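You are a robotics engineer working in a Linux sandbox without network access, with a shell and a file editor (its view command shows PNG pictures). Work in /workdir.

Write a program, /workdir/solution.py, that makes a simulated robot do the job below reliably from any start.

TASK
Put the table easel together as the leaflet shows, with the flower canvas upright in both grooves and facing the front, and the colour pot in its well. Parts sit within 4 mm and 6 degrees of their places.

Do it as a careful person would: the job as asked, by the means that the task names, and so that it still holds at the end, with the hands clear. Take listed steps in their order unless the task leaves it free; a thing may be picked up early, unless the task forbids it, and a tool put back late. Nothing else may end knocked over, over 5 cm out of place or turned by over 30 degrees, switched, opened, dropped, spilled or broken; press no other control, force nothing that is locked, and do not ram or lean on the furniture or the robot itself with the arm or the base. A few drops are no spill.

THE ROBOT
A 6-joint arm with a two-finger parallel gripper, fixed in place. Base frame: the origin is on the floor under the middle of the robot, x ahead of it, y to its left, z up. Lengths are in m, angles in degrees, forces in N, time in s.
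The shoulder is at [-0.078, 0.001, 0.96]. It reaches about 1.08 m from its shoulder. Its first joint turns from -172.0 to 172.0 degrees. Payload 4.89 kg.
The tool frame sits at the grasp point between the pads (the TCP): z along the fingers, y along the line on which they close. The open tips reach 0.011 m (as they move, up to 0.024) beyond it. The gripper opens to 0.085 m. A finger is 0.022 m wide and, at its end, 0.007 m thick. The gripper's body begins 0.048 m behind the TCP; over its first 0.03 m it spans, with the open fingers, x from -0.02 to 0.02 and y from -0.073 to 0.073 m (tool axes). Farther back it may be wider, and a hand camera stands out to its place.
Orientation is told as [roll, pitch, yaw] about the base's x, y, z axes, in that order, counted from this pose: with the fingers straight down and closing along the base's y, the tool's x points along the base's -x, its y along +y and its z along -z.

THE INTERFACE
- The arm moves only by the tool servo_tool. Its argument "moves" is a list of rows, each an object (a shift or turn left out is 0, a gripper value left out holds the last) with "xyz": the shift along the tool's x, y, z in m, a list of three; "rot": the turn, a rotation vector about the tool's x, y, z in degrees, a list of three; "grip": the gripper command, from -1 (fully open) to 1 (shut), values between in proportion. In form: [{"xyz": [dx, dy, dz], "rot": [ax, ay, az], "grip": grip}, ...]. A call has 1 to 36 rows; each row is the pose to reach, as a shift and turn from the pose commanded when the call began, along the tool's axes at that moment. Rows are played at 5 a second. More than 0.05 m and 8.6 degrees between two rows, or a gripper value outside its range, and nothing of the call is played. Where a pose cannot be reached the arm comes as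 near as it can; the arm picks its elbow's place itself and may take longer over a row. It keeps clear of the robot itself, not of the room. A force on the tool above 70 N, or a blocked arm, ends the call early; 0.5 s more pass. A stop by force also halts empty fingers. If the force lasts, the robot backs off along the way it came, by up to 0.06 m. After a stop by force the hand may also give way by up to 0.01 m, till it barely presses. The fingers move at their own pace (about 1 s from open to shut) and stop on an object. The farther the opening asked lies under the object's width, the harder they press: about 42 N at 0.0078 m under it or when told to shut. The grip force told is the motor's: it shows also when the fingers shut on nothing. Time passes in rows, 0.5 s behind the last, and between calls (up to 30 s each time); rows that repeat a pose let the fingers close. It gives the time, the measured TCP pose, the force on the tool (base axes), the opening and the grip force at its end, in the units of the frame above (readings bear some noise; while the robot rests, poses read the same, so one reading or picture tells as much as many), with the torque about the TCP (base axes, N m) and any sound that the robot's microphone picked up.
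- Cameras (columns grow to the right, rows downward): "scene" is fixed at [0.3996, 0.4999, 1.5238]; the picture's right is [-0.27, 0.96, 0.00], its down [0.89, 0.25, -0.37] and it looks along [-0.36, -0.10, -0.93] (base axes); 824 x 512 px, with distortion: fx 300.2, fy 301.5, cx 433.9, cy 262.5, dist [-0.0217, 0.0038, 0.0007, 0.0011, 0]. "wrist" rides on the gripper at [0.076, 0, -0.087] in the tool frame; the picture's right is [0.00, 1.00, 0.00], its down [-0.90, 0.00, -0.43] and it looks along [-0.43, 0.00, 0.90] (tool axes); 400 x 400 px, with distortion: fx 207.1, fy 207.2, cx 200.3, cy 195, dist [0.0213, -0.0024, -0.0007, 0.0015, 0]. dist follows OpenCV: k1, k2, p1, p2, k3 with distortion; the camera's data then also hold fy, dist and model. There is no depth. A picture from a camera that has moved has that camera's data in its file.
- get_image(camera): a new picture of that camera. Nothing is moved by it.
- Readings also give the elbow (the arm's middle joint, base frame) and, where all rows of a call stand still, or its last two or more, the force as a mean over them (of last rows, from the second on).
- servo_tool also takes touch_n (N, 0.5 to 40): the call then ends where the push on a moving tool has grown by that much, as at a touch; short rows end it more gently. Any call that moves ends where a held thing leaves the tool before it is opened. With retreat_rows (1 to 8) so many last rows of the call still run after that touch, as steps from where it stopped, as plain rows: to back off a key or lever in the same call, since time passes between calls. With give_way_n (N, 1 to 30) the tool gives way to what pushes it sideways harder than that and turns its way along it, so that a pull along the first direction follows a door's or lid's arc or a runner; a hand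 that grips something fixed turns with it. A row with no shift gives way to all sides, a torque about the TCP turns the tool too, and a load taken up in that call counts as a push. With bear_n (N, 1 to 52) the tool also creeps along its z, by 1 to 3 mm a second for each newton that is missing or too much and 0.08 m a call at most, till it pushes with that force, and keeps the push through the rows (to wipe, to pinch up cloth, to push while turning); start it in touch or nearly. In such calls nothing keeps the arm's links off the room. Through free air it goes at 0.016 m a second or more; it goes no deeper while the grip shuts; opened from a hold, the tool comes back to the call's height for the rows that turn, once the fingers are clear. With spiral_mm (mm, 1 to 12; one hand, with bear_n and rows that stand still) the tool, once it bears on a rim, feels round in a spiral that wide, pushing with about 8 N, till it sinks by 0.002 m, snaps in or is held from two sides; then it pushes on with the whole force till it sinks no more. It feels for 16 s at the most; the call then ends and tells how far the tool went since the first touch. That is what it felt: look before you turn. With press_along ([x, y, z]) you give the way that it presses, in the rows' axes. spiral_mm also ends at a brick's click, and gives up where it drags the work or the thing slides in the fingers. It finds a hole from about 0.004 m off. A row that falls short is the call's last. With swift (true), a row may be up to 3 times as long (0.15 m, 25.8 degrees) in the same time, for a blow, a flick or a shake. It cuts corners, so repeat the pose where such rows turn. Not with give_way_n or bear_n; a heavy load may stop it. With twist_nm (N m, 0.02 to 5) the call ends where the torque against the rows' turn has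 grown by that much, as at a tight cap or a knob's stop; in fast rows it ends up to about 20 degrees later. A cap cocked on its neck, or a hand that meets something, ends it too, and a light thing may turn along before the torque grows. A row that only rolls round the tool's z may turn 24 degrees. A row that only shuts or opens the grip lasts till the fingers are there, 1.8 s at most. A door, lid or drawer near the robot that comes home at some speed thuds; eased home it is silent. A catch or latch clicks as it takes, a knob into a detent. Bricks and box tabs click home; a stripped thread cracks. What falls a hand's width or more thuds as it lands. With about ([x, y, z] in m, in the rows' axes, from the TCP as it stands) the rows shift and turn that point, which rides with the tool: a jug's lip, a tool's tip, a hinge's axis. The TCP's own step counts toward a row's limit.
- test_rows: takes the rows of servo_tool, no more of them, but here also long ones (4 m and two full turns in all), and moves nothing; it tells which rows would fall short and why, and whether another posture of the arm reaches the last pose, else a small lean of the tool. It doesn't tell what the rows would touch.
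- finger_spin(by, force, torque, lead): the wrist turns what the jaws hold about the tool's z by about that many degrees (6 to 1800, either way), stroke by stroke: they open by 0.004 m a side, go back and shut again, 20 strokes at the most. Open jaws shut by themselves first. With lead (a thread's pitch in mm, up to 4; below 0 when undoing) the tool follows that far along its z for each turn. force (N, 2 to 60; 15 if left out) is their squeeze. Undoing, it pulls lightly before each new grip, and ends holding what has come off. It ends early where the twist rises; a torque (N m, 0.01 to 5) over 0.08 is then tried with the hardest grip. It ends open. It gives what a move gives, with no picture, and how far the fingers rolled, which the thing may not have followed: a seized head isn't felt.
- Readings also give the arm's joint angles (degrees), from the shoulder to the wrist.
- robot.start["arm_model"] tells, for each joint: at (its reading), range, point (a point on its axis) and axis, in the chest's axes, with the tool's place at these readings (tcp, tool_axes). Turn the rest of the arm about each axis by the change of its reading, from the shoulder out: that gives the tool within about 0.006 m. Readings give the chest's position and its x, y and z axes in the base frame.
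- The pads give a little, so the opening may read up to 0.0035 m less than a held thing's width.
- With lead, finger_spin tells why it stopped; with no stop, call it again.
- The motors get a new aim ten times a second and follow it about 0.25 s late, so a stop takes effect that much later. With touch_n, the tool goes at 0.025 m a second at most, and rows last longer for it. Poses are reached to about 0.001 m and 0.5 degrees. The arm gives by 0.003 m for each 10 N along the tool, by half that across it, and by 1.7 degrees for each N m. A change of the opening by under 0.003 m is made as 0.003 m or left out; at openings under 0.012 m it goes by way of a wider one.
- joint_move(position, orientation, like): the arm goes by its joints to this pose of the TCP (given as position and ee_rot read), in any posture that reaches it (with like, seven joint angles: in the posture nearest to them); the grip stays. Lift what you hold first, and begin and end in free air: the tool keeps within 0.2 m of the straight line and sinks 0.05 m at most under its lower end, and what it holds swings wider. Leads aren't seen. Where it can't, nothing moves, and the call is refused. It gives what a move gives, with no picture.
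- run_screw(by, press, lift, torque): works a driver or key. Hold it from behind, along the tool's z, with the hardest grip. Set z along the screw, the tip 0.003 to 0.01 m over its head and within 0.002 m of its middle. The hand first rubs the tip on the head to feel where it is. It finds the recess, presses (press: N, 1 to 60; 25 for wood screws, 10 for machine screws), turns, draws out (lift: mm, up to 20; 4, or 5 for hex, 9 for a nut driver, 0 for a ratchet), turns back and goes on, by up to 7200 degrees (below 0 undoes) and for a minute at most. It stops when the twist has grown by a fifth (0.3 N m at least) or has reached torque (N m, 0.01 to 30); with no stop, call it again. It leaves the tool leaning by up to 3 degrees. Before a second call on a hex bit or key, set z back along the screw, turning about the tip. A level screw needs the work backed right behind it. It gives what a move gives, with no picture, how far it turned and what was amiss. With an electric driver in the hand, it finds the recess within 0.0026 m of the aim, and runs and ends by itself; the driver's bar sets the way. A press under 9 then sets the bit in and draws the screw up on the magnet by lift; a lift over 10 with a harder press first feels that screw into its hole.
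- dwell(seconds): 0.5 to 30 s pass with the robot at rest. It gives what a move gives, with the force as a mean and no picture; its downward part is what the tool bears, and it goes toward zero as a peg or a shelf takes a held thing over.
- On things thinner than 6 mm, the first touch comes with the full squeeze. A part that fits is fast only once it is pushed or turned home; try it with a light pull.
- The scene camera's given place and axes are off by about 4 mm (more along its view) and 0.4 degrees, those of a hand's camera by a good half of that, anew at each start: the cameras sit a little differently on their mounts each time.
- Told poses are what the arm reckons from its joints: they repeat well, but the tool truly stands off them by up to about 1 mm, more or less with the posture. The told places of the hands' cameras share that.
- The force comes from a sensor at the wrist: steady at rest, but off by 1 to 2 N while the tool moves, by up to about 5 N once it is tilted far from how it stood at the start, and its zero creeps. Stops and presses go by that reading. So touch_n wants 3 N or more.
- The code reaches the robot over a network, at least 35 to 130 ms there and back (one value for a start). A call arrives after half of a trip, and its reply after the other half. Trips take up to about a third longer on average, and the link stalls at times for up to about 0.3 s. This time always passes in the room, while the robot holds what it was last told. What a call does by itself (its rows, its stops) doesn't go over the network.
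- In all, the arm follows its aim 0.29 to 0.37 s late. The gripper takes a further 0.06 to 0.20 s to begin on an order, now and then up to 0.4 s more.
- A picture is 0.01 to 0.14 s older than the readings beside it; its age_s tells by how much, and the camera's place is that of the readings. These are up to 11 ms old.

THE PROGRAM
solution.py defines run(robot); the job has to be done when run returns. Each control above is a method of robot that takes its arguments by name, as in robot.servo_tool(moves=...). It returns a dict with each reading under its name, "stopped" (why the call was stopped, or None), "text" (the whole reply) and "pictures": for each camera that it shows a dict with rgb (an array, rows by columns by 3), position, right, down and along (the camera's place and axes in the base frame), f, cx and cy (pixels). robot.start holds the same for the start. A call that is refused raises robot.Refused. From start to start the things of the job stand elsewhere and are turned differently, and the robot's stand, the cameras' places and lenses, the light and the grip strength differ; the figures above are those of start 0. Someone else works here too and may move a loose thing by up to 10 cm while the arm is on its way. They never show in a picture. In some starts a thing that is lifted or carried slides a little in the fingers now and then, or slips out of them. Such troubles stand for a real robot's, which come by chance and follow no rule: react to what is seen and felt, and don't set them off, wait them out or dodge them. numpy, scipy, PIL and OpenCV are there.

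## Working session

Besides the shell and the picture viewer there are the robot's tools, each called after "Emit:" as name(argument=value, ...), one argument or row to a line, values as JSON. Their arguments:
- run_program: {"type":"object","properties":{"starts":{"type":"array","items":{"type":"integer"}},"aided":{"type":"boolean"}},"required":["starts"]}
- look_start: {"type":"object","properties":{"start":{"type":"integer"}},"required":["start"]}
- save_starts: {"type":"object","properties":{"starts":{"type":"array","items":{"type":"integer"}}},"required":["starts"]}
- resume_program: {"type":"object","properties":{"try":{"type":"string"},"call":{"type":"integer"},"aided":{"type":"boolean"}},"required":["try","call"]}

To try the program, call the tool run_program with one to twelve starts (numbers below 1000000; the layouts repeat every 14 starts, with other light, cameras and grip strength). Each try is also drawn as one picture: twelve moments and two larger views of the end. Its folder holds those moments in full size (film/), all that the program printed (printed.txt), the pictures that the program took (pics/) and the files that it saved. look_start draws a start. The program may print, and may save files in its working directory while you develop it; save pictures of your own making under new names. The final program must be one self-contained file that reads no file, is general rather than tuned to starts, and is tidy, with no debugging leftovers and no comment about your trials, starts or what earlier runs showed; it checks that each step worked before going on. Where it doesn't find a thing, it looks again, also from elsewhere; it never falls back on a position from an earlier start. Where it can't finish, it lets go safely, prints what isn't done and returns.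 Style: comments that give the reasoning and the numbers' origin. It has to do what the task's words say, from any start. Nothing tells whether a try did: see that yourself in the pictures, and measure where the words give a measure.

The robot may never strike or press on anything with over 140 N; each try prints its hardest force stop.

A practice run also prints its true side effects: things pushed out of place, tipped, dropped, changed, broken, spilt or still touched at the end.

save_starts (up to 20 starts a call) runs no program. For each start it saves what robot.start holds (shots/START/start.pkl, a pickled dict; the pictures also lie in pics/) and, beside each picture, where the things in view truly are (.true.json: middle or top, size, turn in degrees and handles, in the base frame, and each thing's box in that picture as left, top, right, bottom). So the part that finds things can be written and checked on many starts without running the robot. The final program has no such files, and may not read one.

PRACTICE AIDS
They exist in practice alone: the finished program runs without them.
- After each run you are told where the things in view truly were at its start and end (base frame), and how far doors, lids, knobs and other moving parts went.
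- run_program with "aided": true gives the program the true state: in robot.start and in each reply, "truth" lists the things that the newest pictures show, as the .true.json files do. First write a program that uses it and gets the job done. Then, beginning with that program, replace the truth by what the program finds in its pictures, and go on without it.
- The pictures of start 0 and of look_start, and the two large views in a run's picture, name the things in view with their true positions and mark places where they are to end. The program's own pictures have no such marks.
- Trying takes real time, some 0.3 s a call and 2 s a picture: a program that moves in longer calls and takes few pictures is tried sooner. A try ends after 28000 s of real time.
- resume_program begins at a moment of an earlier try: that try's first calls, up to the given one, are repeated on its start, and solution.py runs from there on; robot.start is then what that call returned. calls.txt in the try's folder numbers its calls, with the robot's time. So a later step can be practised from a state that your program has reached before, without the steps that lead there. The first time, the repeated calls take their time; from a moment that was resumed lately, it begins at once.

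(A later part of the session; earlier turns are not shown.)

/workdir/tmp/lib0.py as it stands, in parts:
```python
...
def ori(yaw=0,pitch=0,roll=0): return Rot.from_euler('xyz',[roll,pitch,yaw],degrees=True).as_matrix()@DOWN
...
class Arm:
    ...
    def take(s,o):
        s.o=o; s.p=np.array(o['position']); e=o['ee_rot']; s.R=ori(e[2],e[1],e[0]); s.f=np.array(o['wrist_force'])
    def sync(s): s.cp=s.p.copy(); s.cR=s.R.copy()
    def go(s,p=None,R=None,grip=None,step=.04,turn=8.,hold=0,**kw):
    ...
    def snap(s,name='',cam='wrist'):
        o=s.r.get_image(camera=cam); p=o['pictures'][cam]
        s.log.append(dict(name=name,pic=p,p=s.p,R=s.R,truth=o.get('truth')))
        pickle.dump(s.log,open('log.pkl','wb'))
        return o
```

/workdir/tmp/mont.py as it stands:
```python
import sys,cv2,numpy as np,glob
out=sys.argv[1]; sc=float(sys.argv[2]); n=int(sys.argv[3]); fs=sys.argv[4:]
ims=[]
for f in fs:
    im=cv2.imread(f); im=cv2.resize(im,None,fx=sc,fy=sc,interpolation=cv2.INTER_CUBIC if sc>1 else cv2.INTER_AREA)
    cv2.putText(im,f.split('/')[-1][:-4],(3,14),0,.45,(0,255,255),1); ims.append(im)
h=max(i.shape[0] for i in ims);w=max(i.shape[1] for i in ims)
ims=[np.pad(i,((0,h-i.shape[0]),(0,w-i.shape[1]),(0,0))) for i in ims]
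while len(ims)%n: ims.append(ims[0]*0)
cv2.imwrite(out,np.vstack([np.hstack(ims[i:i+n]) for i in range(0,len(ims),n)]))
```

View /workdir/tmp/a.png

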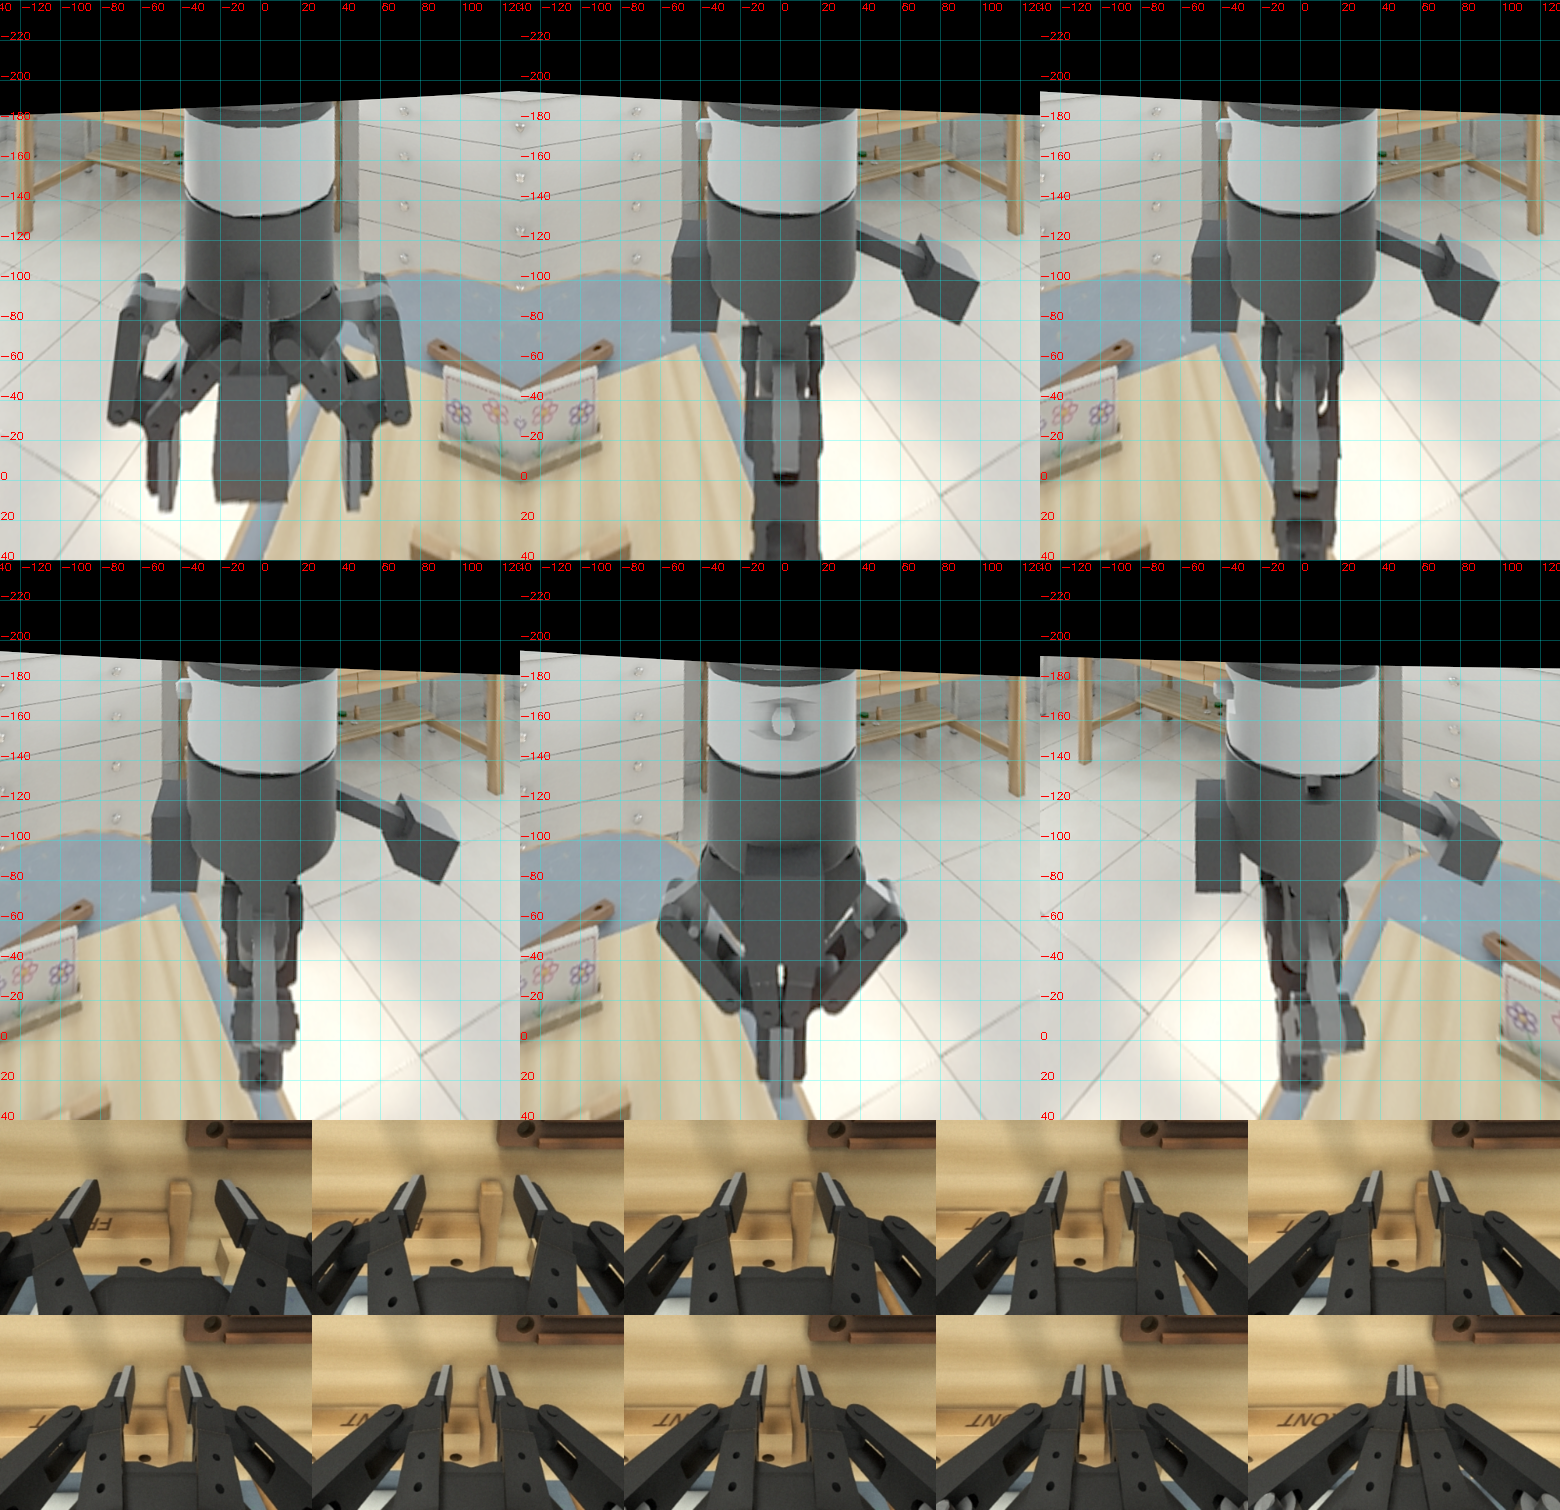

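```bash
cd /workdir; cat > tmp/lib1.py <<'E'
def G(w): return 1-2*w/.085
class A2(Arm):
    def mv(s,p=None,R=None,**k):
        p=s.cp.copy() if p is None else p; R=s.cR.copy() if R is None else R
        s.sync(); return s.go(p,R,**k)
    def grip(s,w):
        o=s.r.servo_tool(moves=[{'grip':max(-1,min(1,G(w)))}]); s.take(o); print('GRIP',w,o['clock'],o['finger_gap'],o['finger_force'],o['wrist_force'],o['position'],o['stopped'])
    def rel(s,d,**k):
        o=s.r.servo_tool(moves=[{'xyz':(s.R.T@np.array(x)).tolist()} for x in d],**k); s.take(o); s.sync()
        print('REL',k,o['clock'],o['position'],o['ee_rot'],o['wrist_force'],o['torque'],o['finger_gap'],o['stopped'],[l for l in o['text'].split('\n') if l.split(':')[0] not in ('clock','position','ee_rot','wrist_force','torque','finger_gap','finger_force','joint angles','elbow','chest position','chest axes',"joints allow a turn about the tool's z of")]);return o
    def down(s,d,f,step=.003):
        n=int(np.ceil(d/step)); return s.rel([[0,0,-d*(i+1)/n] for i in range(n)],touch_n=f)
    def tr(s,name):
        o=s.snap(name); print('TRUTH',[(t['name'],t['centre'],t['yaw'],t['tilt']) for t in o.get('truth',[]) if name in t['name']])
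E
cat tmp/lib0.py tmp/lib1.py > solution.py; cat >> solution.py <<'E'
def run(robot):
    a=A2(robot); B=np.array([.495,.487,0]); R=ori(90)
    for px,sx in ((-.19,.072),(-.26,-.072)):
        a.mv(B+[px,.09,1.0],R,grip=G(.04)); a.mv(B+[px,.09,.909],hold=1); a.tr('post'); a.grip(0)
        a.mv(B+[px,.09,.97],step=.01); a.tr('post')
        a.mv(B+[sx,.06,.955],step=.025); a.mv(B+[sx,.06,.950],hold=1); a.tr('post')
        a.down(.05,5); a.down(.02,20); a.rel([[0,0,0]]*3); a.tr('post'); a.grip(.04); a.mv(a.p+[0,0,.07],R); a.tr('post')
    R=ori(-90); a.mv(B+[-.2,-.11,1.0],R,grip=G(.06))
    L=B+[-.2,-.07-.040,0]
    a.mv(L+[0,0,.749+.0055+.0228],hold=1); a.tr('ledge'); a.grip(0)
    a.mv(L+[0,0,.80],step=.01); a.tr('ledge'); a.mv(L+[0,0,.985]); a.mv(B+[0,.02,.975]); a.mv(B+[0,.02,.965],hold=1); a.tr('ledge')
    a.down(.06,5); a.tr('ledge'); a.down(.1,8); a.tr('ledge')
E
```

```text
(no output)
```

Emit:
run_program(
  starts=[7],
  aided=true,
)

```text
start 7: the program ran to its end; ended at 71 s after 46 calls; force stops 0; side effects: easel ledge is still touched; picture: runs/006_start7/film.png
truly, at the start (base frame, m): easel post middle [0.305, 0.577, 0.834], turned 0.0 degrees; post knob middle [0.171, 0.406, 0.763], turned -36.0 degrees; easel post middle [0.235, 0.577, 0.834], turned 0.0 degrees; post knob middle [0.294, 0.54, 0.763], turned -15.0 degrees; easel ledge middle [0.295, 0.393, 0.759], turned 0.0 degrees; flower canvas middle [0.735, 0.552, 0.794], turned -90.0 degrees; clamp bar middle [0.749, 0.395, 0.759], turned 35.0 degrees; sealed colour pot middle [0.499, 0.379, 0.769], turned 16.0 degrees; easel work board middle [0.495, 0.487, 0.759], turned 0.0 degrees; easel foot middle [0.495, 0.539, 0.767], turned 0.0 degrees
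truly, at the end (base frame, m): easel post middle [0.567, 0.547, 0.84], turned 0.0 degrees; post knob middle [0.171, 0.406, 0.763], turned -36.0 degrees; easel post middle [0.423, 0.547, 0.84], turned 1.0 degrees; post knob middle [0.294, 0.54, 0.763], turned -15.0 degrees; easel ledge middle [0.495, 0.523, 0.795], turned 0.0 degrees; flower canvas middle [0.735, 0.552, 0.794], turned -90.0 degrees; clamp bar middle [0.749, 0.395, 0.759], turned 35.0 degrees; sealed colour pot middle [0.499, 0.379, 0.769], turned 16.0 degrees; easel foot middle [0.495, 0.539, 0.767], turned 0.0 degrees; easel work board middle [0.495, 0.487, 0.759], turned 0.0 degrees; washing tub middle [0.445, 0.832, 0.782], turned 0.0 degrees; painting shirt middle [0.436, 0.835, 0.776], its own corners (two of the hem, then the upper outer ends) [[0.44, 0.756, 0.745], [0.432, 0.828, 0.745], [0.534, 0.884, 0.745], [0.359, 0.78, 0.745]], the middle of its top edge [0.459, 0.919, 0.749], 21% lying open
nded pose now lies on the row's line, as far along as the tool got"]
REL {} 40.2 [0.4225, 0.5475, 0.9155] [-0.4, -0.2, 90.4] [-0.3, 0.1, 1.0] [0.09, -0.04, -0.02] 0.012 None ['mean force: [0.12, 0.33, 0.99]']
TRUTH [('easel post', [0.567, 0.547, 0.84], 0.0, 0), ('post knob', [0.171, 0.406, 0.763], -36.0, 0), ('easel post', [0.423, 0.547, 0.84], 1.0, 1), ('post knob', [0.294, 0.54, 0.763], -15.0, 0)]
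GRIP 0.04 41.7 0.0405 0.1 [0.1, -0.2, 0.9] [0.4225, 0.5475, 0.9155] None
go t=42.8 [0.4225 0.5475 0.9855] err [-0.3 -0.1  0.4] [ 0.2  0.2 -0.1] F [-0.4, 0.1, 0.1] [-0.02, -0.03, -0.03] gap 0.0405 0.1 None [] 0.6s
TRUTH [('easel post', [0.567, 0.547, 0.84], 0.0, 0), ('post knob', [0.171, 0.406, 0.763], -36.0, 0), ('easel post', [0.424, 0.546, 0.84], 1.0, 0), ('post knob', [0.294, 0.54, 0.763], -15.0, 0)]
go t=48.2 [0.295 0.377 1.   ] err [-0.2  0.4  0.1] [-0.3 -0.2 -0.1] F [-0.3, 0.0, 0.6] [-0.02, -0.04, -0.02] gap 0.0603 0.0 None [] 2.6s
go t=50.4 [0.295  0.377  0.7773] err [-1.2  0.2  0.2] [ 0.2  0.2 -0.1] F [0.5, -0.3, 0.5] [0.04, 0.07, -0.02] gap 0.0603 0.0 None [] 1.3s
TRUTH [('easel ledge', [0.295, 0.393, 0.759], 0.0, 0)]
GRIP 0 52.7 0.04 40.2 [0.2, -0.3, 0.2] [0.2939, 0.3772, 0.7777] None
go t=54.0 [0.295 0.377 0.8  ] err [ 0.4  0.1 -0.1] [ 0.2  0.1 -0.1] F [-0.5, -0.3, -0.4] [0.01, -0.06, -0.02] gap 0.04 40.1 None [] 1.5s
TRUTH [('easel ledge', [0.296, 0.393, 0.781], 0.0, 0)]
go t=55.9 [0.295 0.377 0.985] err [-0.3  0.7  0.2] [-0.5 -0.1  0.4] F [-0.9, -0.1, -0.5] [0.0, -0.12, -0.02] gap 0.04 40.8 None [] 1.6s
go t=57.8 [0.495 0.507 0.975] err [0.9 0.1 0.3] [-0.1  0.1 -0. ] F [0.1, 0.2, -0.4] [-0.05, 0.01, -0.02] gap 0.04 39.9 None [] 1.8s
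go t=58.9 [0.495 0.507 0.965] err [ 0.5 -0.4 -0.4] [ 0.3 -0.2 -0. ] F [-0.3, -0.2, 0.3] [0.0, -0.02, -0.02] gap 0.04 40.5 None [] 1.0s
TRUTH [('easel ledge', [0.496, 0.522, 0.946], 0.0, 0)]
REL {'touch_n': 5} 63.7 [0.4953, 0.5069, 0.9044] [0.2, 0.2, -90.0] [-0.3, -0.8, 0.1] [0.08, -0.03, 0.0] 0.04 None []
TRUTH [('easel ledge', [0.496, 0.523, 0.886], 0.0, 0)]
REL {'touch_n': 8} 71.2 [0.4949, 0.5067, 0.8137] [0.0, 0.3, -89.9] [0.4, -0.1, 1.0] [-0.01, 0.04, -0.03] 0.04 stopped in row 34: the force on the tool changed by as much as was asked; the commanded pose now lies on the row's line, as far along as the tool got ["stopped in row 34: the force on the tool changed by as much as was asked; the commanded pose now lies on the row's line, as far along as the tool got"]
TRUTH [('easel ledge', [0.495, 0.523, 0.795], 0.0, 0)]
```

```bash
cd /workdir; cut -c1-200 runs/006_start7/printed.txt | head -34; python3 tmp/mont.py tmp/a.png 1 5 $(ls runs/006_start7/pics/*_wrist.png | tail -n +2)
```

```text
go t=3.1 [0.305 0.577 1.   ] err [-0.2  0.2  0.1] [-0.2 -0.2  0. ] F [0.5, 0.0, 0.6] [0.01, 0.07, -0.01] gap 0.0405 0.1 None [] 1.5s
go t=4.6 [0.305 0.577 0.909] err [-0.5 -0.2  0. ] [ 0.2  0.3 -0.1] F [0.2, 0.0, 0.6] [0.0, 0.03, -0.01] gap 0.0405 0.0 None [] 0.7s
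TRUTH [('easel post', [0.305, 0.577, 0.834], 0.0, 0), ('post knob', [0.171, 0.406, 0.763], -36.0, 0), ('easel post', [0.235, 0.577, 0.834], 0.0, 0), ('post knob', [0.294, 0.54, 0.763], -15.0, 0)]
GRIP 0 6.3 0.012 41.8 [0.3, -0.1, 0.5] [0.3046, 0.5767, 0.9091] None
go t=8.4 [0.305 0.577 0.97 ] err [-0.1  0.1 -0.2] [-0.2 -0.1 -0.1] F [-0.1, -0.1, 0.3] [0.02, -0.01, -0.03] gap 0.012 42.1 None [] 2.7s
TRUTH [('easel post', [0.305, 0.577, 0.895], 0.0, 0), ('post knob', [0.171, 0.406, 0.763], -36.0, 0), ('easel post', [0.235, 0.577, 0.834], 0.0, 0), ('post knob', [0.294, 0.54, 0.763], -15.0, 0)]
go t=11.4 [0.567 0.547 0.955] err [ 0.8  1.2 -0.5] [ 0.2 -0.2 -0. ] F [0.3, -0.4, 0.3] [0.04, 0.04, 0.0] gap 0.012 42.3 None [] 2.7s
go t=12.6 [0.567 0.547 0.95 ] err [-0.5 -0.3  0.8] [-0.2  0.1 -0. ] F [-0.2, 0.3, 0.1] [-0.06, 0.0, -0.02] gap 0.012 41.5 None [] 1.3s
TRUTH [('easel post', [0.567, 0.546, 0.875], 0.0, 0), ('post knob', [0.171, 0.406, 0.763], -36.0, 0), ('easel post', [0.235, 0.577, 0.834], 0.0, 0), ('post knob', [0.294, 0.54, 0.763], -15.0, 0)]
REL {'touch_n': 5} 16.2 [0.5666, 0.5468, 0.9153] [0.0, 0.2, 89.9] [0.4, 0.1, 1.1] [0.05, -0.02, -0.01] 0.012 stopped in row 15: the force on the tool changed by as much as was asked; the commanded pos
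REL {'touch_n': 20} 17.9 [0.5671, 0.5473, 0.915] [0.0, 0.0, 90.0] [-0.1, 0.6, 1.6] [0.16, -0.12, -0.01] 0.012 stopped in row 5: the force on the tool changed by as much as was asked; the commanded pos
REL {} 19.2 [0.567, 0.5472, 0.915] [0.0, 0.0, 89.9] [0.1, 0.6, 0.9] [0.14, -0.05, -0.01] 0.012 None ['mean force: [0.05, 0.69, 1.1]']
TRUTH [('easel post', [0.567, 0.547, 0.84], 0.0, 0), ('post knob', [0.171, 0.406, 0.763], -36.0, 0), ('easel post', [0.235, 0.577, 0.834], 0.0, 0), ('post knob', [0.294, 0.54, 0.763], -15.0, 0)]
GRIP 0.04 20.9 0.0405 0.1 [-0.2, -0.1, 1.1] [0.567, 0.5472, 0.915] None
go t=22.0 [0.567  0.5472 0.985 ] err [ 0.  -0.1  0.1] [ 0.   0.  -0.1] F [0.5, -1.0, 0.3] [0.13, 0.09, -0.03] gap 0.0405 0.1 None [] 1.2s
TRUTH [('easel post', [0.567, 0.546, 0.84], 0.0, 0), ('post knob', [0.171, 0.406, 0.763], -36.0, 0), ('easel post', [0.235, 0.577, 0.834], 0.0, 0), ('post knob', [0.294, 0.54, 0.763], -15.0, 0)]
go t=24.6 [0.235 0.577 1.   ] err [-0.4 -1.7  0.2] [-0.1  0.3  0.4] F [0.3, -0.4, 0.4] [0.05, 0.05, -0.01] gap 0.0405 0.0 None [] 1.3s
go t=26.1 [0.235 0.577 0.909] err [ 0.3 -0.5  0.9] [ 0.3 -0.1 -0.1] F [0.2, -0.1, 0.8] [0.02, 0.04, 0.0] gap 0.0405 0.1 None [] 1.1s
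TRUTH [('easel post', [0.567, 0.546, 0.84], 0.0, 0), ('post knob', [0.171, 0.406, 0.763], -36.0, 0), ('easel post', [0.235, 0.577, 0.834], 0.0, 0), ('post knob', [0.294, 0.54, 0.763], -15.0, 0)]
GRIP 0 28.0 0.012 41.5 [0.3, -0.1, 0.8] [0.2353, 0.5765, 0.91] None
go t=30.1 [0.235 0.577 0.97 ] err [-0.1  0.7 -0.1] [ 0.   0.2 -0.1] F [-0.3, 0.3, 0.1] [-0.06, -0.05, -0.05] gap 0.012 41.3 None [] 3.6s
TRUTH [('easel post', [0.567, 0.547, 0.84], 0.0, 0), ('post knob', [0.171, 0.406, 0.763], -36.0, 0), ('easel post', [0.235, 0.578, 0.894], 0.0, 0), ('post knob', [0.294, 0.54, 0.763], -15.0, 0)]
go t=32.5 [0.423 0.547 0.955] err [ 0.5 -0.3  0.2] [-0.3  0.  -0.1] F [-0.4, -0.2, 0.4] [0.05, -0.06, -0.02] gap 0.012 41.8 None [] 2.1s
go t=33.6 [0.423 0.547 0.95 ] err [-0.8  0.3 -0.2] [ 0.  -0.4  0.4] F [0.3, 0.2, 0.4] [-0.04, 0.04, -0.01] gap 0.012 42.1 None [] 1.0s
TRUTH [('easel post', [0.567, 0.547, 0.84], 0.0, 0), ('post knob', [0.171, 0.406, 0.763], -36.0, 0), ('easel post', [0.423, 0.547, 0.874], 1.0, 0), ('post knob', [0.294, 0.54, 0.763], -15.0, 0)]
REL {'touch_n': 5} 37.2 [0.4226, 0.5476, 0.9158] [-0.4, 0.0, 90.4] [-0.1, 0.2, 1.0] [-0.04, 0.04, -0.03] 0.012 stopped in row 14: the force on the tool changed by as much as was asked; the commanded p
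REL {'touch_n': 20} 38.9 [0.4231, 0.5479, 0.9155] [-0.3, -0.1, 90.4] [0.4, 0.5, 0.5] [0.02, 0.09, -0.01] 0.012 stopped in row 5: the force on the tool changed by as much as was asked; the commanded po
REL {} 40.2 [0.4225, 0.5475, 0.9155] [-0.4, -0.2, 90.4] [-0.3, 0.1, 1.0] [0.09, -0.04, -0.02] 0.012 None ['mean force: [0.12, 0.33, 0.99]']
TRUTH [('easel post', [0.567, 0.547, 0.84], 0.0, 0), ('post knob', [0.171, 0.406, 0.763], -36.0, 0), ('easel post', [0.423, 0.547, 0.84], 1.0, 1), ('post knob', [0.294, 0.54, 0.763], -15.0, 0)]
GRIP 0.04 41.7 0.0405 0.1 [0.1, -0.2, 0.9] [0.4225, 0.5475, 0.9155] None
go t=42.8 [0.4225 0.5475 0.9855] err [-0.3 -0.1  0.4] [ 0.2  0.2 -0.1] F [-0.4, 0.1, 0.1] [-0.02, -0.03, -0.03] gap 0.0405 0.1 None [] 0.6s
TRUTH [('easel post', [0.567, 0.547, 0.84], 0.0, 0), ('post knob', [0.171, 0.406, 0.763], -36.0, 0), ('easel post', [0.424, 0.546, 0.84], 1.0, 0), ('post knob', [0.294, 0.54, 0.763], -15.0, 0)]
go t=48.2 [0.295 0.377 1.   ] err [-0.2  0.4  0.1] [-0.3 -0.2 -0.1] F [-0.3, 0.0, 0.6] [-0.02, -0.04, -0.02] gap 0.0603 0.0 None [] 2.6s
go t=50.4 [0.295  0.377  0.7773] err [-1.2  0.2  0.2] [ 0.2  0.2 -0.1] F [0.5, -0.3, 0.5] [0.04, 0.07, -0.02] gap 0.0603 0.0 None [] 1.3s
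```

View /workdir/tmp/a.png

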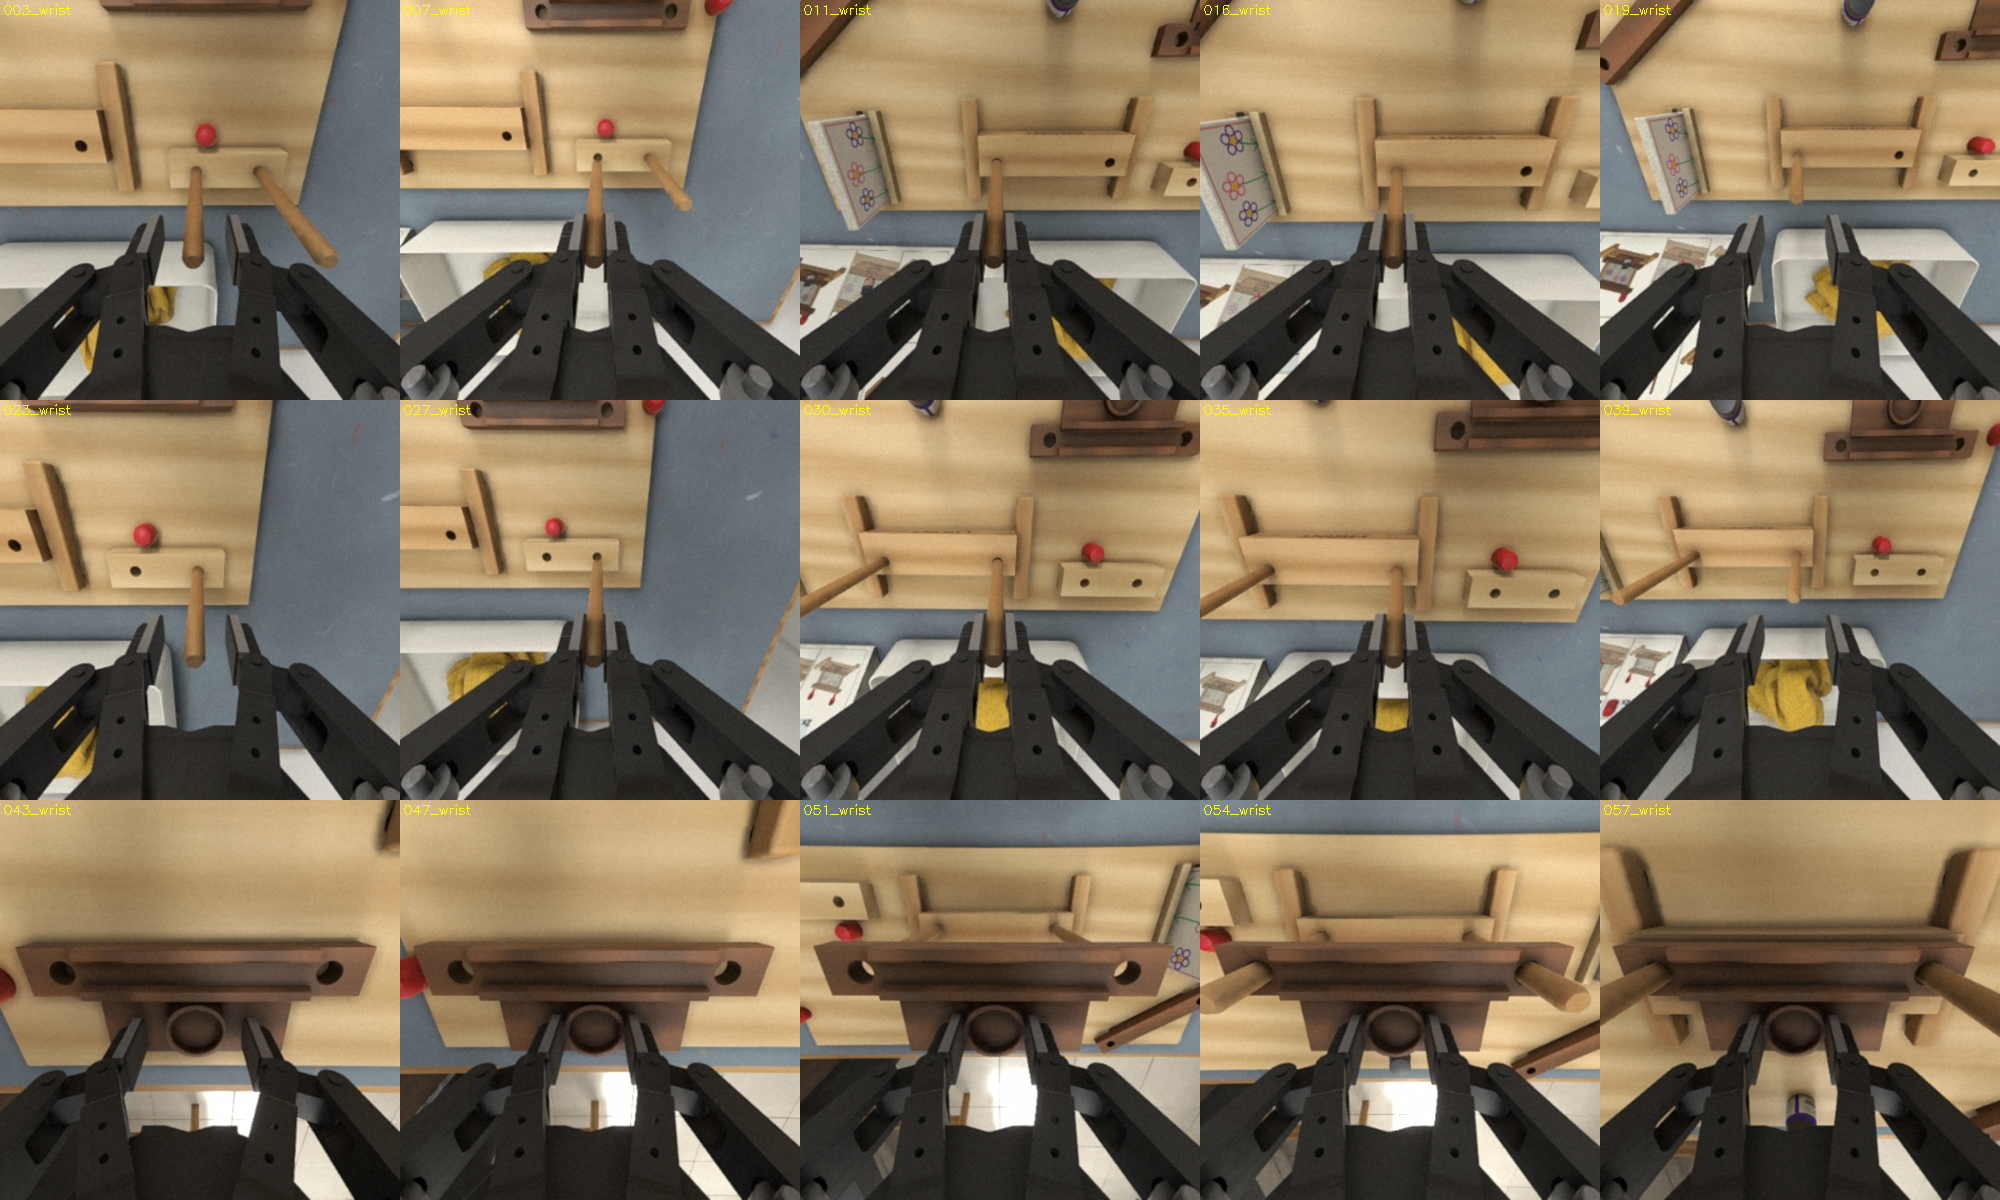

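```bash
cd /workdir; tail -3 runs/006_start7/calls.txt; cat tmp/lib0.py tmp/lib1.py > solution.py; cat >> solution.py <<'E'
def run(robot):
    a=A2(robot); B=np.array([.495,.487,0])
    a.grip(.055); a.mv(a.p+[0,0,.16]); a.tr('ledge')
    R=ori(90); a.mv(B+[.2,.03,1.0],ori(0)); a.mv(B+[.24,.065,.9],R,grip=G(.04)); a.tr('canvas')
    a.mv(B+[.24,.065,.839+.004],hold=1); a.tr('canvas'); a.grip(0); a.mv(B+[.24,.065,.88],step=.01); a.tr('canvas')
    a.mv(B+[.2,.03,1.04]); R=ori(180); a.mv(B+[0,.06,1.04],R); a.tr('canvas'); a.mv(B+[0,.06,.91],hold=1); a.tr('canvas')
    a.down(.03,4); a.tr('canvas'); a.grip(.03); a.mv(a.p+[0,0,.08]); a.tr('canvas')
    R=ori(35); a.mv([.749,.395,1.0],R,grip=G(.055)); a.mv([.749,.395,.777],hold=1); a.tr('bar'); a.grip(0); a.mv([.749,.395,.8],step=.01); a.tr('bar')
    a.mv([.749,.395,.98]); R=ori(0); a.mv(B+[0,.06,.97],R); a.mv(B+[0,.06,.957],hold=1); a.tr('bar'); a.down(.06,5); a.tr('bar'); a.grip(.045); a.mv(a.p+[0,0,.08]); a.tr('bar')
    R=ori(90)
    for k,sx,y in (([.171,.406],-.072,90),([.294,.540],.072,0)):
        a.mv([k[0],k[1],1.0],ori(y),grip=G(.045)); a.mv([k[0],k[1],.749+.024+.008],hold=1); a.tr('knob'); a.grip(0); a.mv([k[0],k[1],.98]); a.mv(B+[sx,.06,.98],R); a.mv(B+[sx,.06,.963],hold=1); a.tr('knob')
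        a.down(.035,4,.002); a.tr('knob'); a.down(.02,15,.002); a.tr('knob'); a.down(.02,30,.002); a.tr('knob'); a.grip(.045); a.mv(a.p+[0,0,.06]); a.tr('knob')
    R=ori(90,-20); ax=R[:,2]
    P=np.array([.499,.379,.749+.030])-ax*.014
    a.mv(P-ax*.15,R,grip=G(.055)); a.mv(P,hold=1); a.tr('pot'); a.grip(0); a.mv(P+[0,0,.08]); T=P-[.499,.379,.749]+B+[0,.02,.7895]
    a.mv(T+[0,0,.03]); a.mv(T+[0,0,.015],hold=1); a.tr('pot'); a.down(.02,4); a.tr('pot'); a.grip(.055); a.mv(a.p-ax*.1); a.tr('')
    a.mv(B+[0,-.1,.92],ori(90,-30)); a.tr('')
E
```

```text
44 63.9 s get_image
45 71.2 s servo_tool
46 71.3 s get_image
```

Emit:
resume_program(
  try="006_start7",
  call=45,
  aided=true,
)

```text
start 7: the program crashed; ended at 180 s after 83 calls; force stops 1, the hardest at 70 N; side effects: none; picture: runs/007_start7/film.png
truly, at the start (base frame, m): easel post middle [0.305, 0.577, 0.834], turned 0.0 degrees; post knob middle [0.171, 0.406, 0.763], turned -36.0 degrees; easel post middle [0.235, 0.577, 0.834], turned 0.0 degrees; post knob middle [0.294, 0.54, 0.763], turned -15.0 degrees; easel ledge middle [0.295, 0.393, 0.759], turned 0.0 degrees; flower canvas middle [0.735, 0.552, 0.794], turned -90.0 degrees; clamp bar middle [0.749, 0.395, 0.759], turned 35.0 degrees; sealed colour pot middle [0.499, 0.379, 0.769], turned 16.0 degrees; easel work board middle [0.495, 0.487, 0.759], turned 0.0 degrees; easel foot middle [0.495, 0.539, 0.767], turned 0.0 degrees
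truly, at the end (base frame, m): easel post middle [0.566, 0.547, 0.84], turned 0.0 degrees; post knob middle [0.42, 0.547, 0.925], turned -44.0 degrees; easel post middle [0.422, 0.547, 0.84], turned -7.0 degrees; post knob middle [0.294, 0.54, 0.763], turned -14.0 degrees; easel ledge middle [0.495, 0.523, 0.795], turned 0.0 degrees; flower canvas middle [0.496, 0.546, 0.844], turned 0.0 degrees; clamp bar middle [0.492, 0.547, 0.893], turned 0.0 degrees; sealed colour pot middle [0.495, 0.507, 0.81], turned 9.0 degrees; easel foot middle [0.495, 0.539, 0.767], turned 0.0 degrees; easel work board middle [0.495, 0.487, 0.759], turned 0.0 degrees; painting shirt middle [0.436, 0.835, 0.776], its own corners (two of the hem, then the upper outer ends) [[0.44, 0.756, 0.745], [0.432, 0.828, 0.745], [0.534, 0.884, 0.745], [0.359, 0.78, 0.745]], the middle of its top edge [0.459, 0.919, 0.749], 21% lying open; washing tub middle [0.445, 0.832, 0.782], turned 0.0 degrees
truly, parts that move: white kit box right front ear turns from 90 (shut) to 0 (open) degrees: -0 at the start, -0 to -0 on the way, -0 at the end; white kit box right side turns from 90 (shut) to 0 (open) degrees: 0 at the start, 0 to 0 on the way, 0 at the end
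44.0, 1), ('post knob', [0.294, 0.54, 0.763], -14.0, 0)]
go t=168.2 [0.499  0.3229 0.9331] err [-0.2 -0.   0.6] [ 0.5  -0.19  0.03] F [0.8, 0.2, 0.8] [-0.03, 0.1, -0.01] gap 0.0552 0.0 None [] 1.0s
go t=169.9 [0.499  0.3742 0.7922] err [ 0.  -0.9 -0.9] [-0.2   0.09 -0.07] F [-0.3, 0.8, 1.5] [-0.15, -0.05, -0.06] gap 0.0552 0.1 None [] 0.8s
TRUTH [('sealed colour pot', [0.499, 0.379, 0.769], 16.0, 0)]
GRIP 0 171.5 0.0312 41.3 [-0.3, 0.6, 1.7] [0.499, 0.3732, 0.7914] None
go t=172.8 [0.499  0.3742 0.8722] err [-0.5  0.1 -0.2] [-0.2   0.19 -0.03] F [0.0, 0.1, -0.4] [0.0, 0.01, -0.06] gap 0.0312 42.0 None [] 1.2s
go t=174.3 [0.495  0.5022 0.8627] err [0.  0.5 0.1] [-0.2  0.   0. ] F [-0.2, -0.6, -0.4] [0.11, -0.05, -0.06] gap 0.0312 42.2 None [] 1.2s
go t=175.4 [0.495  0.5022 0.8477] err [ 0.9 -0.  -0.9] [ 0.1  -0.28 -0.  ] F [-0.7, 0.5, 0.8] [-0.12, -0.1, -0.08] gap 0.0312 41.7 None [] 1.3s
TRUTH [('sealed colour pot', [0.496, 0.508, 0.824], 16.0, 0)]
REL {'touch_n': 4} 177.2 [0.4957, 0.502, 0.8384] [-0.2, -20.1, 90.1] [-0.5, -0.1, 0.4] [-0.06, -0.04, -0.06] 0.0312 stopped in row 5: the force on the tool changed by as much as was asked; the commanded pose now lies on the row's line, as far along as the tool got ['stops so far: 1, the hardest at 70 N', "stopped in row 5: the force on the tool changed by as much as was asked; the commanded pose now lies on the row's line, as far along as the tool got"]
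TRUTH [('sealed colour pot', [0.496, 0.508, 0.816], 16.0, 0)]
GRIP 0.055 178.7 0.0556 0.1 [-0.2, 0.4, 0.8] [0.4956, 0.502, 0.8384] None
go t=180.0 [0.4956 0.4678 0.9324] err [-0.5 -0.3  0.5] [ 0.   -0.09 -0.03] F [-0.2, 0.9, 0.0] [-0.1, -0.03, -0.06] gap 0.0556 0.0 None [] 0.7s
Traceback (most recent call last):
  File "solution.py", line 66, in run
    a.mv(T+[0,0,.03]); a.mv(T+[0,0,.015],hold=1); a.tr('pot'); a.down(.02,4); a.tr('pot'); a.grip(.055); a.mv(a.p-ax*.1); a.tr('')
                                                                                                                          ~~~~^^^^
  File "solution.py", line 49, in tr
    o=s.snap(name); print('TRUTH',[(t['name'],t['centre'],t['yaw'],t['tilt']) for t in o.get('truth',[]) if name in t['name']])
                                                          ~^^^^^^^
KeyError: 'yaw'
```

```bash
cd /workdir; grep -E "^(TRUTH|REL|GRIP)|stopped" runs/007_start7/printed.txt | cut -c1-175 | sed 's/stopped in row.*asked.*/TOUCH/' | head -52; python3 tmp/mont.py tmp/a.png 1 5 $(ls runs/007_start7/pics/*_wrist.png | tail -n 30 | awk 'NR!=3&&NR!=7&&NR!=16&&NR!=17&&NR!=18&&NR!=22&&NR!=23&&NR!=24&&NR!=25&&NR!=19')
```

```text
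GRIP 0.055 72.5 0.0547 0.0 [0.1, 0.0, 1.0] [0.4947, 0.5068, 0.8138] None
TRUTH [('easel ledge', [0.495, 0.523, 0.795], 0.0, 0)]
TRUTH [('flower canvas', [0.735, 0.552, 0.794], -90.0, 0)]
TRUTH [('flower canvas', [0.735, 0.552, 0.794], -90.0, 0)]
GRIP 0 83.5 0.012 42.1 [-0.4, 0.2, 0.9] [0.7355, 0.5517, 0.8432] None
TRUTH [('flower canvas', [0.735, 0.553, 0.831], -90.0, 1)]
TRUTH [('flower canvas', [0.495, 0.548, 0.99], 0.0, 0)]
TRUTH [('flower canvas', [0.496, 0.546, 0.86], 0.0, 1)]
REL {'touch_n': 4} 94.0 [0.4958, 0.5463, 0.8934] [0.1, 0.2, 180.0] [-0.6, -0.8, 1.3] [0.11, -0.08, -0.02] 0.012 stopped in row 7: the force on the tool changed by as much as w
TRUTH [('flower canvas', [0.496, 0.546, 0.844], 0.0, 0)]
GRIP 0.03 95.4 0.0295 0.0 [-0.9, -0.9, 1.2] [0.4958, 0.5463, 0.8934] None
TRUTH [('flower canvas', [0.496, 0.546, 0.844], 0.0, 0)]
TRUTH [('clamp bar', [0.749, 0.395, 0.759], 35.0, 0)]
GRIP 0 105.1 0.028 42.2 [-1.2, -0.6, 1.8] [0.7492, 0.3946, 0.7769] None
TRUTH [('clamp bar', [0.749, 0.394, 0.782], 35.0, 1)]
TRUTH [('clamp bar', [0.495, 0.547, 0.939], 0.0, 0)]
REL {'touch_n': 5} 116.0 [0.4951, 0.5468, 0.9111] [0.1, -0.1, -0.1] [0.2, 0.3, 1.2] [-0.08, -0.03, -0.03] 0.028 stopped in row 18: the force on the tool changed by as much as 
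TRUTH [('clamp bar', [0.495, 0.547, 0.893], 0.0, 0)]
GRIP 0.045 117.4 0.0448 0.0 [-0.2, 0.1, 0.4] [0.4951, 0.5469, 0.9111] None
TRUTH [('clamp bar', [0.495, 0.547, 0.893], 0.0, 0)]
TRUTH [('post knob', [0.171, 0.406, 0.763], -36.0, 0), ('post knob', [0.294, 0.54, 0.763], -15.0, 0)]
GRIP 0 125.5 0.0239 42.0 [0.3, -0.9, 0.8] [0.1707, 0.4047, 0.7806] None
TRUTH [('post knob', [0.423, 0.549, 0.945], -36.0, 0), ('post knob', [0.294, 0.54, 0.763], -15.0, 0)]
REL {'touch_n': 4} 133.4 [0.4228, 0.5472, 0.9504] [-0.2, 0.2, 90.0] [-0.4, -0.4, 1.1] [0.05, -0.04, 0.0] 0.0239 stopped in row 9: the force on the tool changed by as much as w
TRUTH [('post knob', [0.423, 0.549, 0.933], -36.0, 0), ('post knob', [0.294, 0.54, 0.763], -15.0, 0)]
REL {'touch_n': 15} 136.1 [0.4234, 0.5477, 0.9426] [-0.4, -0.1, 90.0] [0.1, 0.5, 1.6] [-0.06, 0.02, -0.02] 0.0239 stopped in row 10: the force on the tool changed by as much a
TRUTH [('post knob', [0.424, 0.549, 0.925], -36.0, 0), ('post knob', [0.294, 0.54, 0.763], -15.0, 0)]
REL {'touch_n': 30} 139.0 [0.423, 0.5484, 0.9343] [-0.6, -0.7, 90.1] [-1.2, -0.1, 25.8] [0.1, 0.13, 0.02] 0.0237 None []
TRUTH [('post knob', [0.423, 0.55, 0.925], -43.0, 1), ('post knob', [0.294, 0.54, 0.763], -15.0, 0)]
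GRIP 0.045 141.3 0.0456 0.1 [-0.3, 0.4, 0.6] [0.4228, 0.5482, 0.9347] None
TRUTH [('post knob', [0.423, 0.547, 0.925], -43.0, 0), ('post knob', [0.294, 0.54, 0.763], -15.0, 0)]
go t=147.7 [0.294 0.54  0.781] err [ 0.2 -0.1 19.7] [-0.1 -0.3  0.1] F [-0.4, -1.2, 2.5] [0.1, 0.0, 0.01] gap 0.0456 0.0 stopped in row 7: the force on the tool passed its lim
stopped in row 7: the force on the tool passed its limit at 70 N (the readings are from after the stop); the commanded pose is now the measured one
TRUTH [('post knob', [0.423, 0.547, 0.925], -43.0, 0), ('post knob', [0.294, 0.54, 0.763], -15.0, 0)]
GRIP 0 149.6 0.0 33.6 [0.3, 1.9, 3.3] [0.2942, 0.5399, 0.8009] None
TRUTH [('post knob', [0.423, 0.547, 0.925], -43.0, 0), ('post knob', [0.294, 0.54, 0.763], -14.0, 0)]
REL {'touch_n': 4} 158.3 [0.5672, 0.5475, 0.9486] [-0.3, -0.1, 90.1] [0.3, 0.1, 0.8] [-0.01, 0.06, -0.02] 0.0 stopped in row 10: the force on the tool changed by as much as wa
TRUTH [('post knob', [0.423, 0.547, 0.925], -43.0, 0), ('post knob', [0.294, 0.54, 0.763], -14.0, 0)]
REL {'touch_n': 15} 160.2 [0.5677, 0.5482, 0.9486] [-0.2, -0.1, 90.0] [-0.2, -0.5, 0.8] [0.05, 0.0, -0.01] 0.0 stopped in row 6: the force on the tool changed by as much as wa
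TRUTH [('post knob', [0.423, 0.547, 0.925], -43.0, 0), ('post knob', [0.294, 0.54, 0.763], -14.0, 0)]
REL {'touch_n': 30} 163.0 [0.5676, 0.5478, 0.9485] [-0.6, -0.2, 90.1] [0.3, 0.2, 3.9] [-0.05, 0.1, -0.03] 0.0 stopped in row 10: the force on the tool changed by as much as wa
TRUTH [('post knob', [0.423, 0.547, 0.925], -43.0, 0), ('post knob', [0.294, 0.54, 0.763], -14.0, 0)]
GRIP 0.045 164.8 0.0452 0.1 [-0.4, 0.0, 0.6] [0.5666, 0.5477, 0.9478] None
TRUTH [('post knob', [0.42, 0.547, 0.925], -44.0, 1), ('post knob', [0.294, 0.54, 0.763], -14.0, 0)]
TRUTH [('sealed colour pot', [0.499, 0.379, 0.769], 16.0, 0)]
GRIP 0 171.5 0.0312 41.3 [-0.3, 0.6, 1.7] [0.499, 0.3732, 0.7914] None
TRUTH [('sealed colour pot', [0.496, 0.508, 0.824], 16.0, 0)]
REL {'touch_n': 4} 177.2 [0.4957, 0.502, 0.8384] [-0.2, -20.1, 90.1] [-0.5, -0.1, 0.4] [-0.06, -0.04, -0.06] 0.0312 stopped in row 5: the force on the tool changed by as much 
TRUTH [('sealed colour pot', [0.496, 0.508, 0.816], 16.0, 0)]
GRIP 0.055 178.7 0.0556 0.1 [-0.2, 0.4, 0.8] [0.4956, 0.502, 0.8384] None
```

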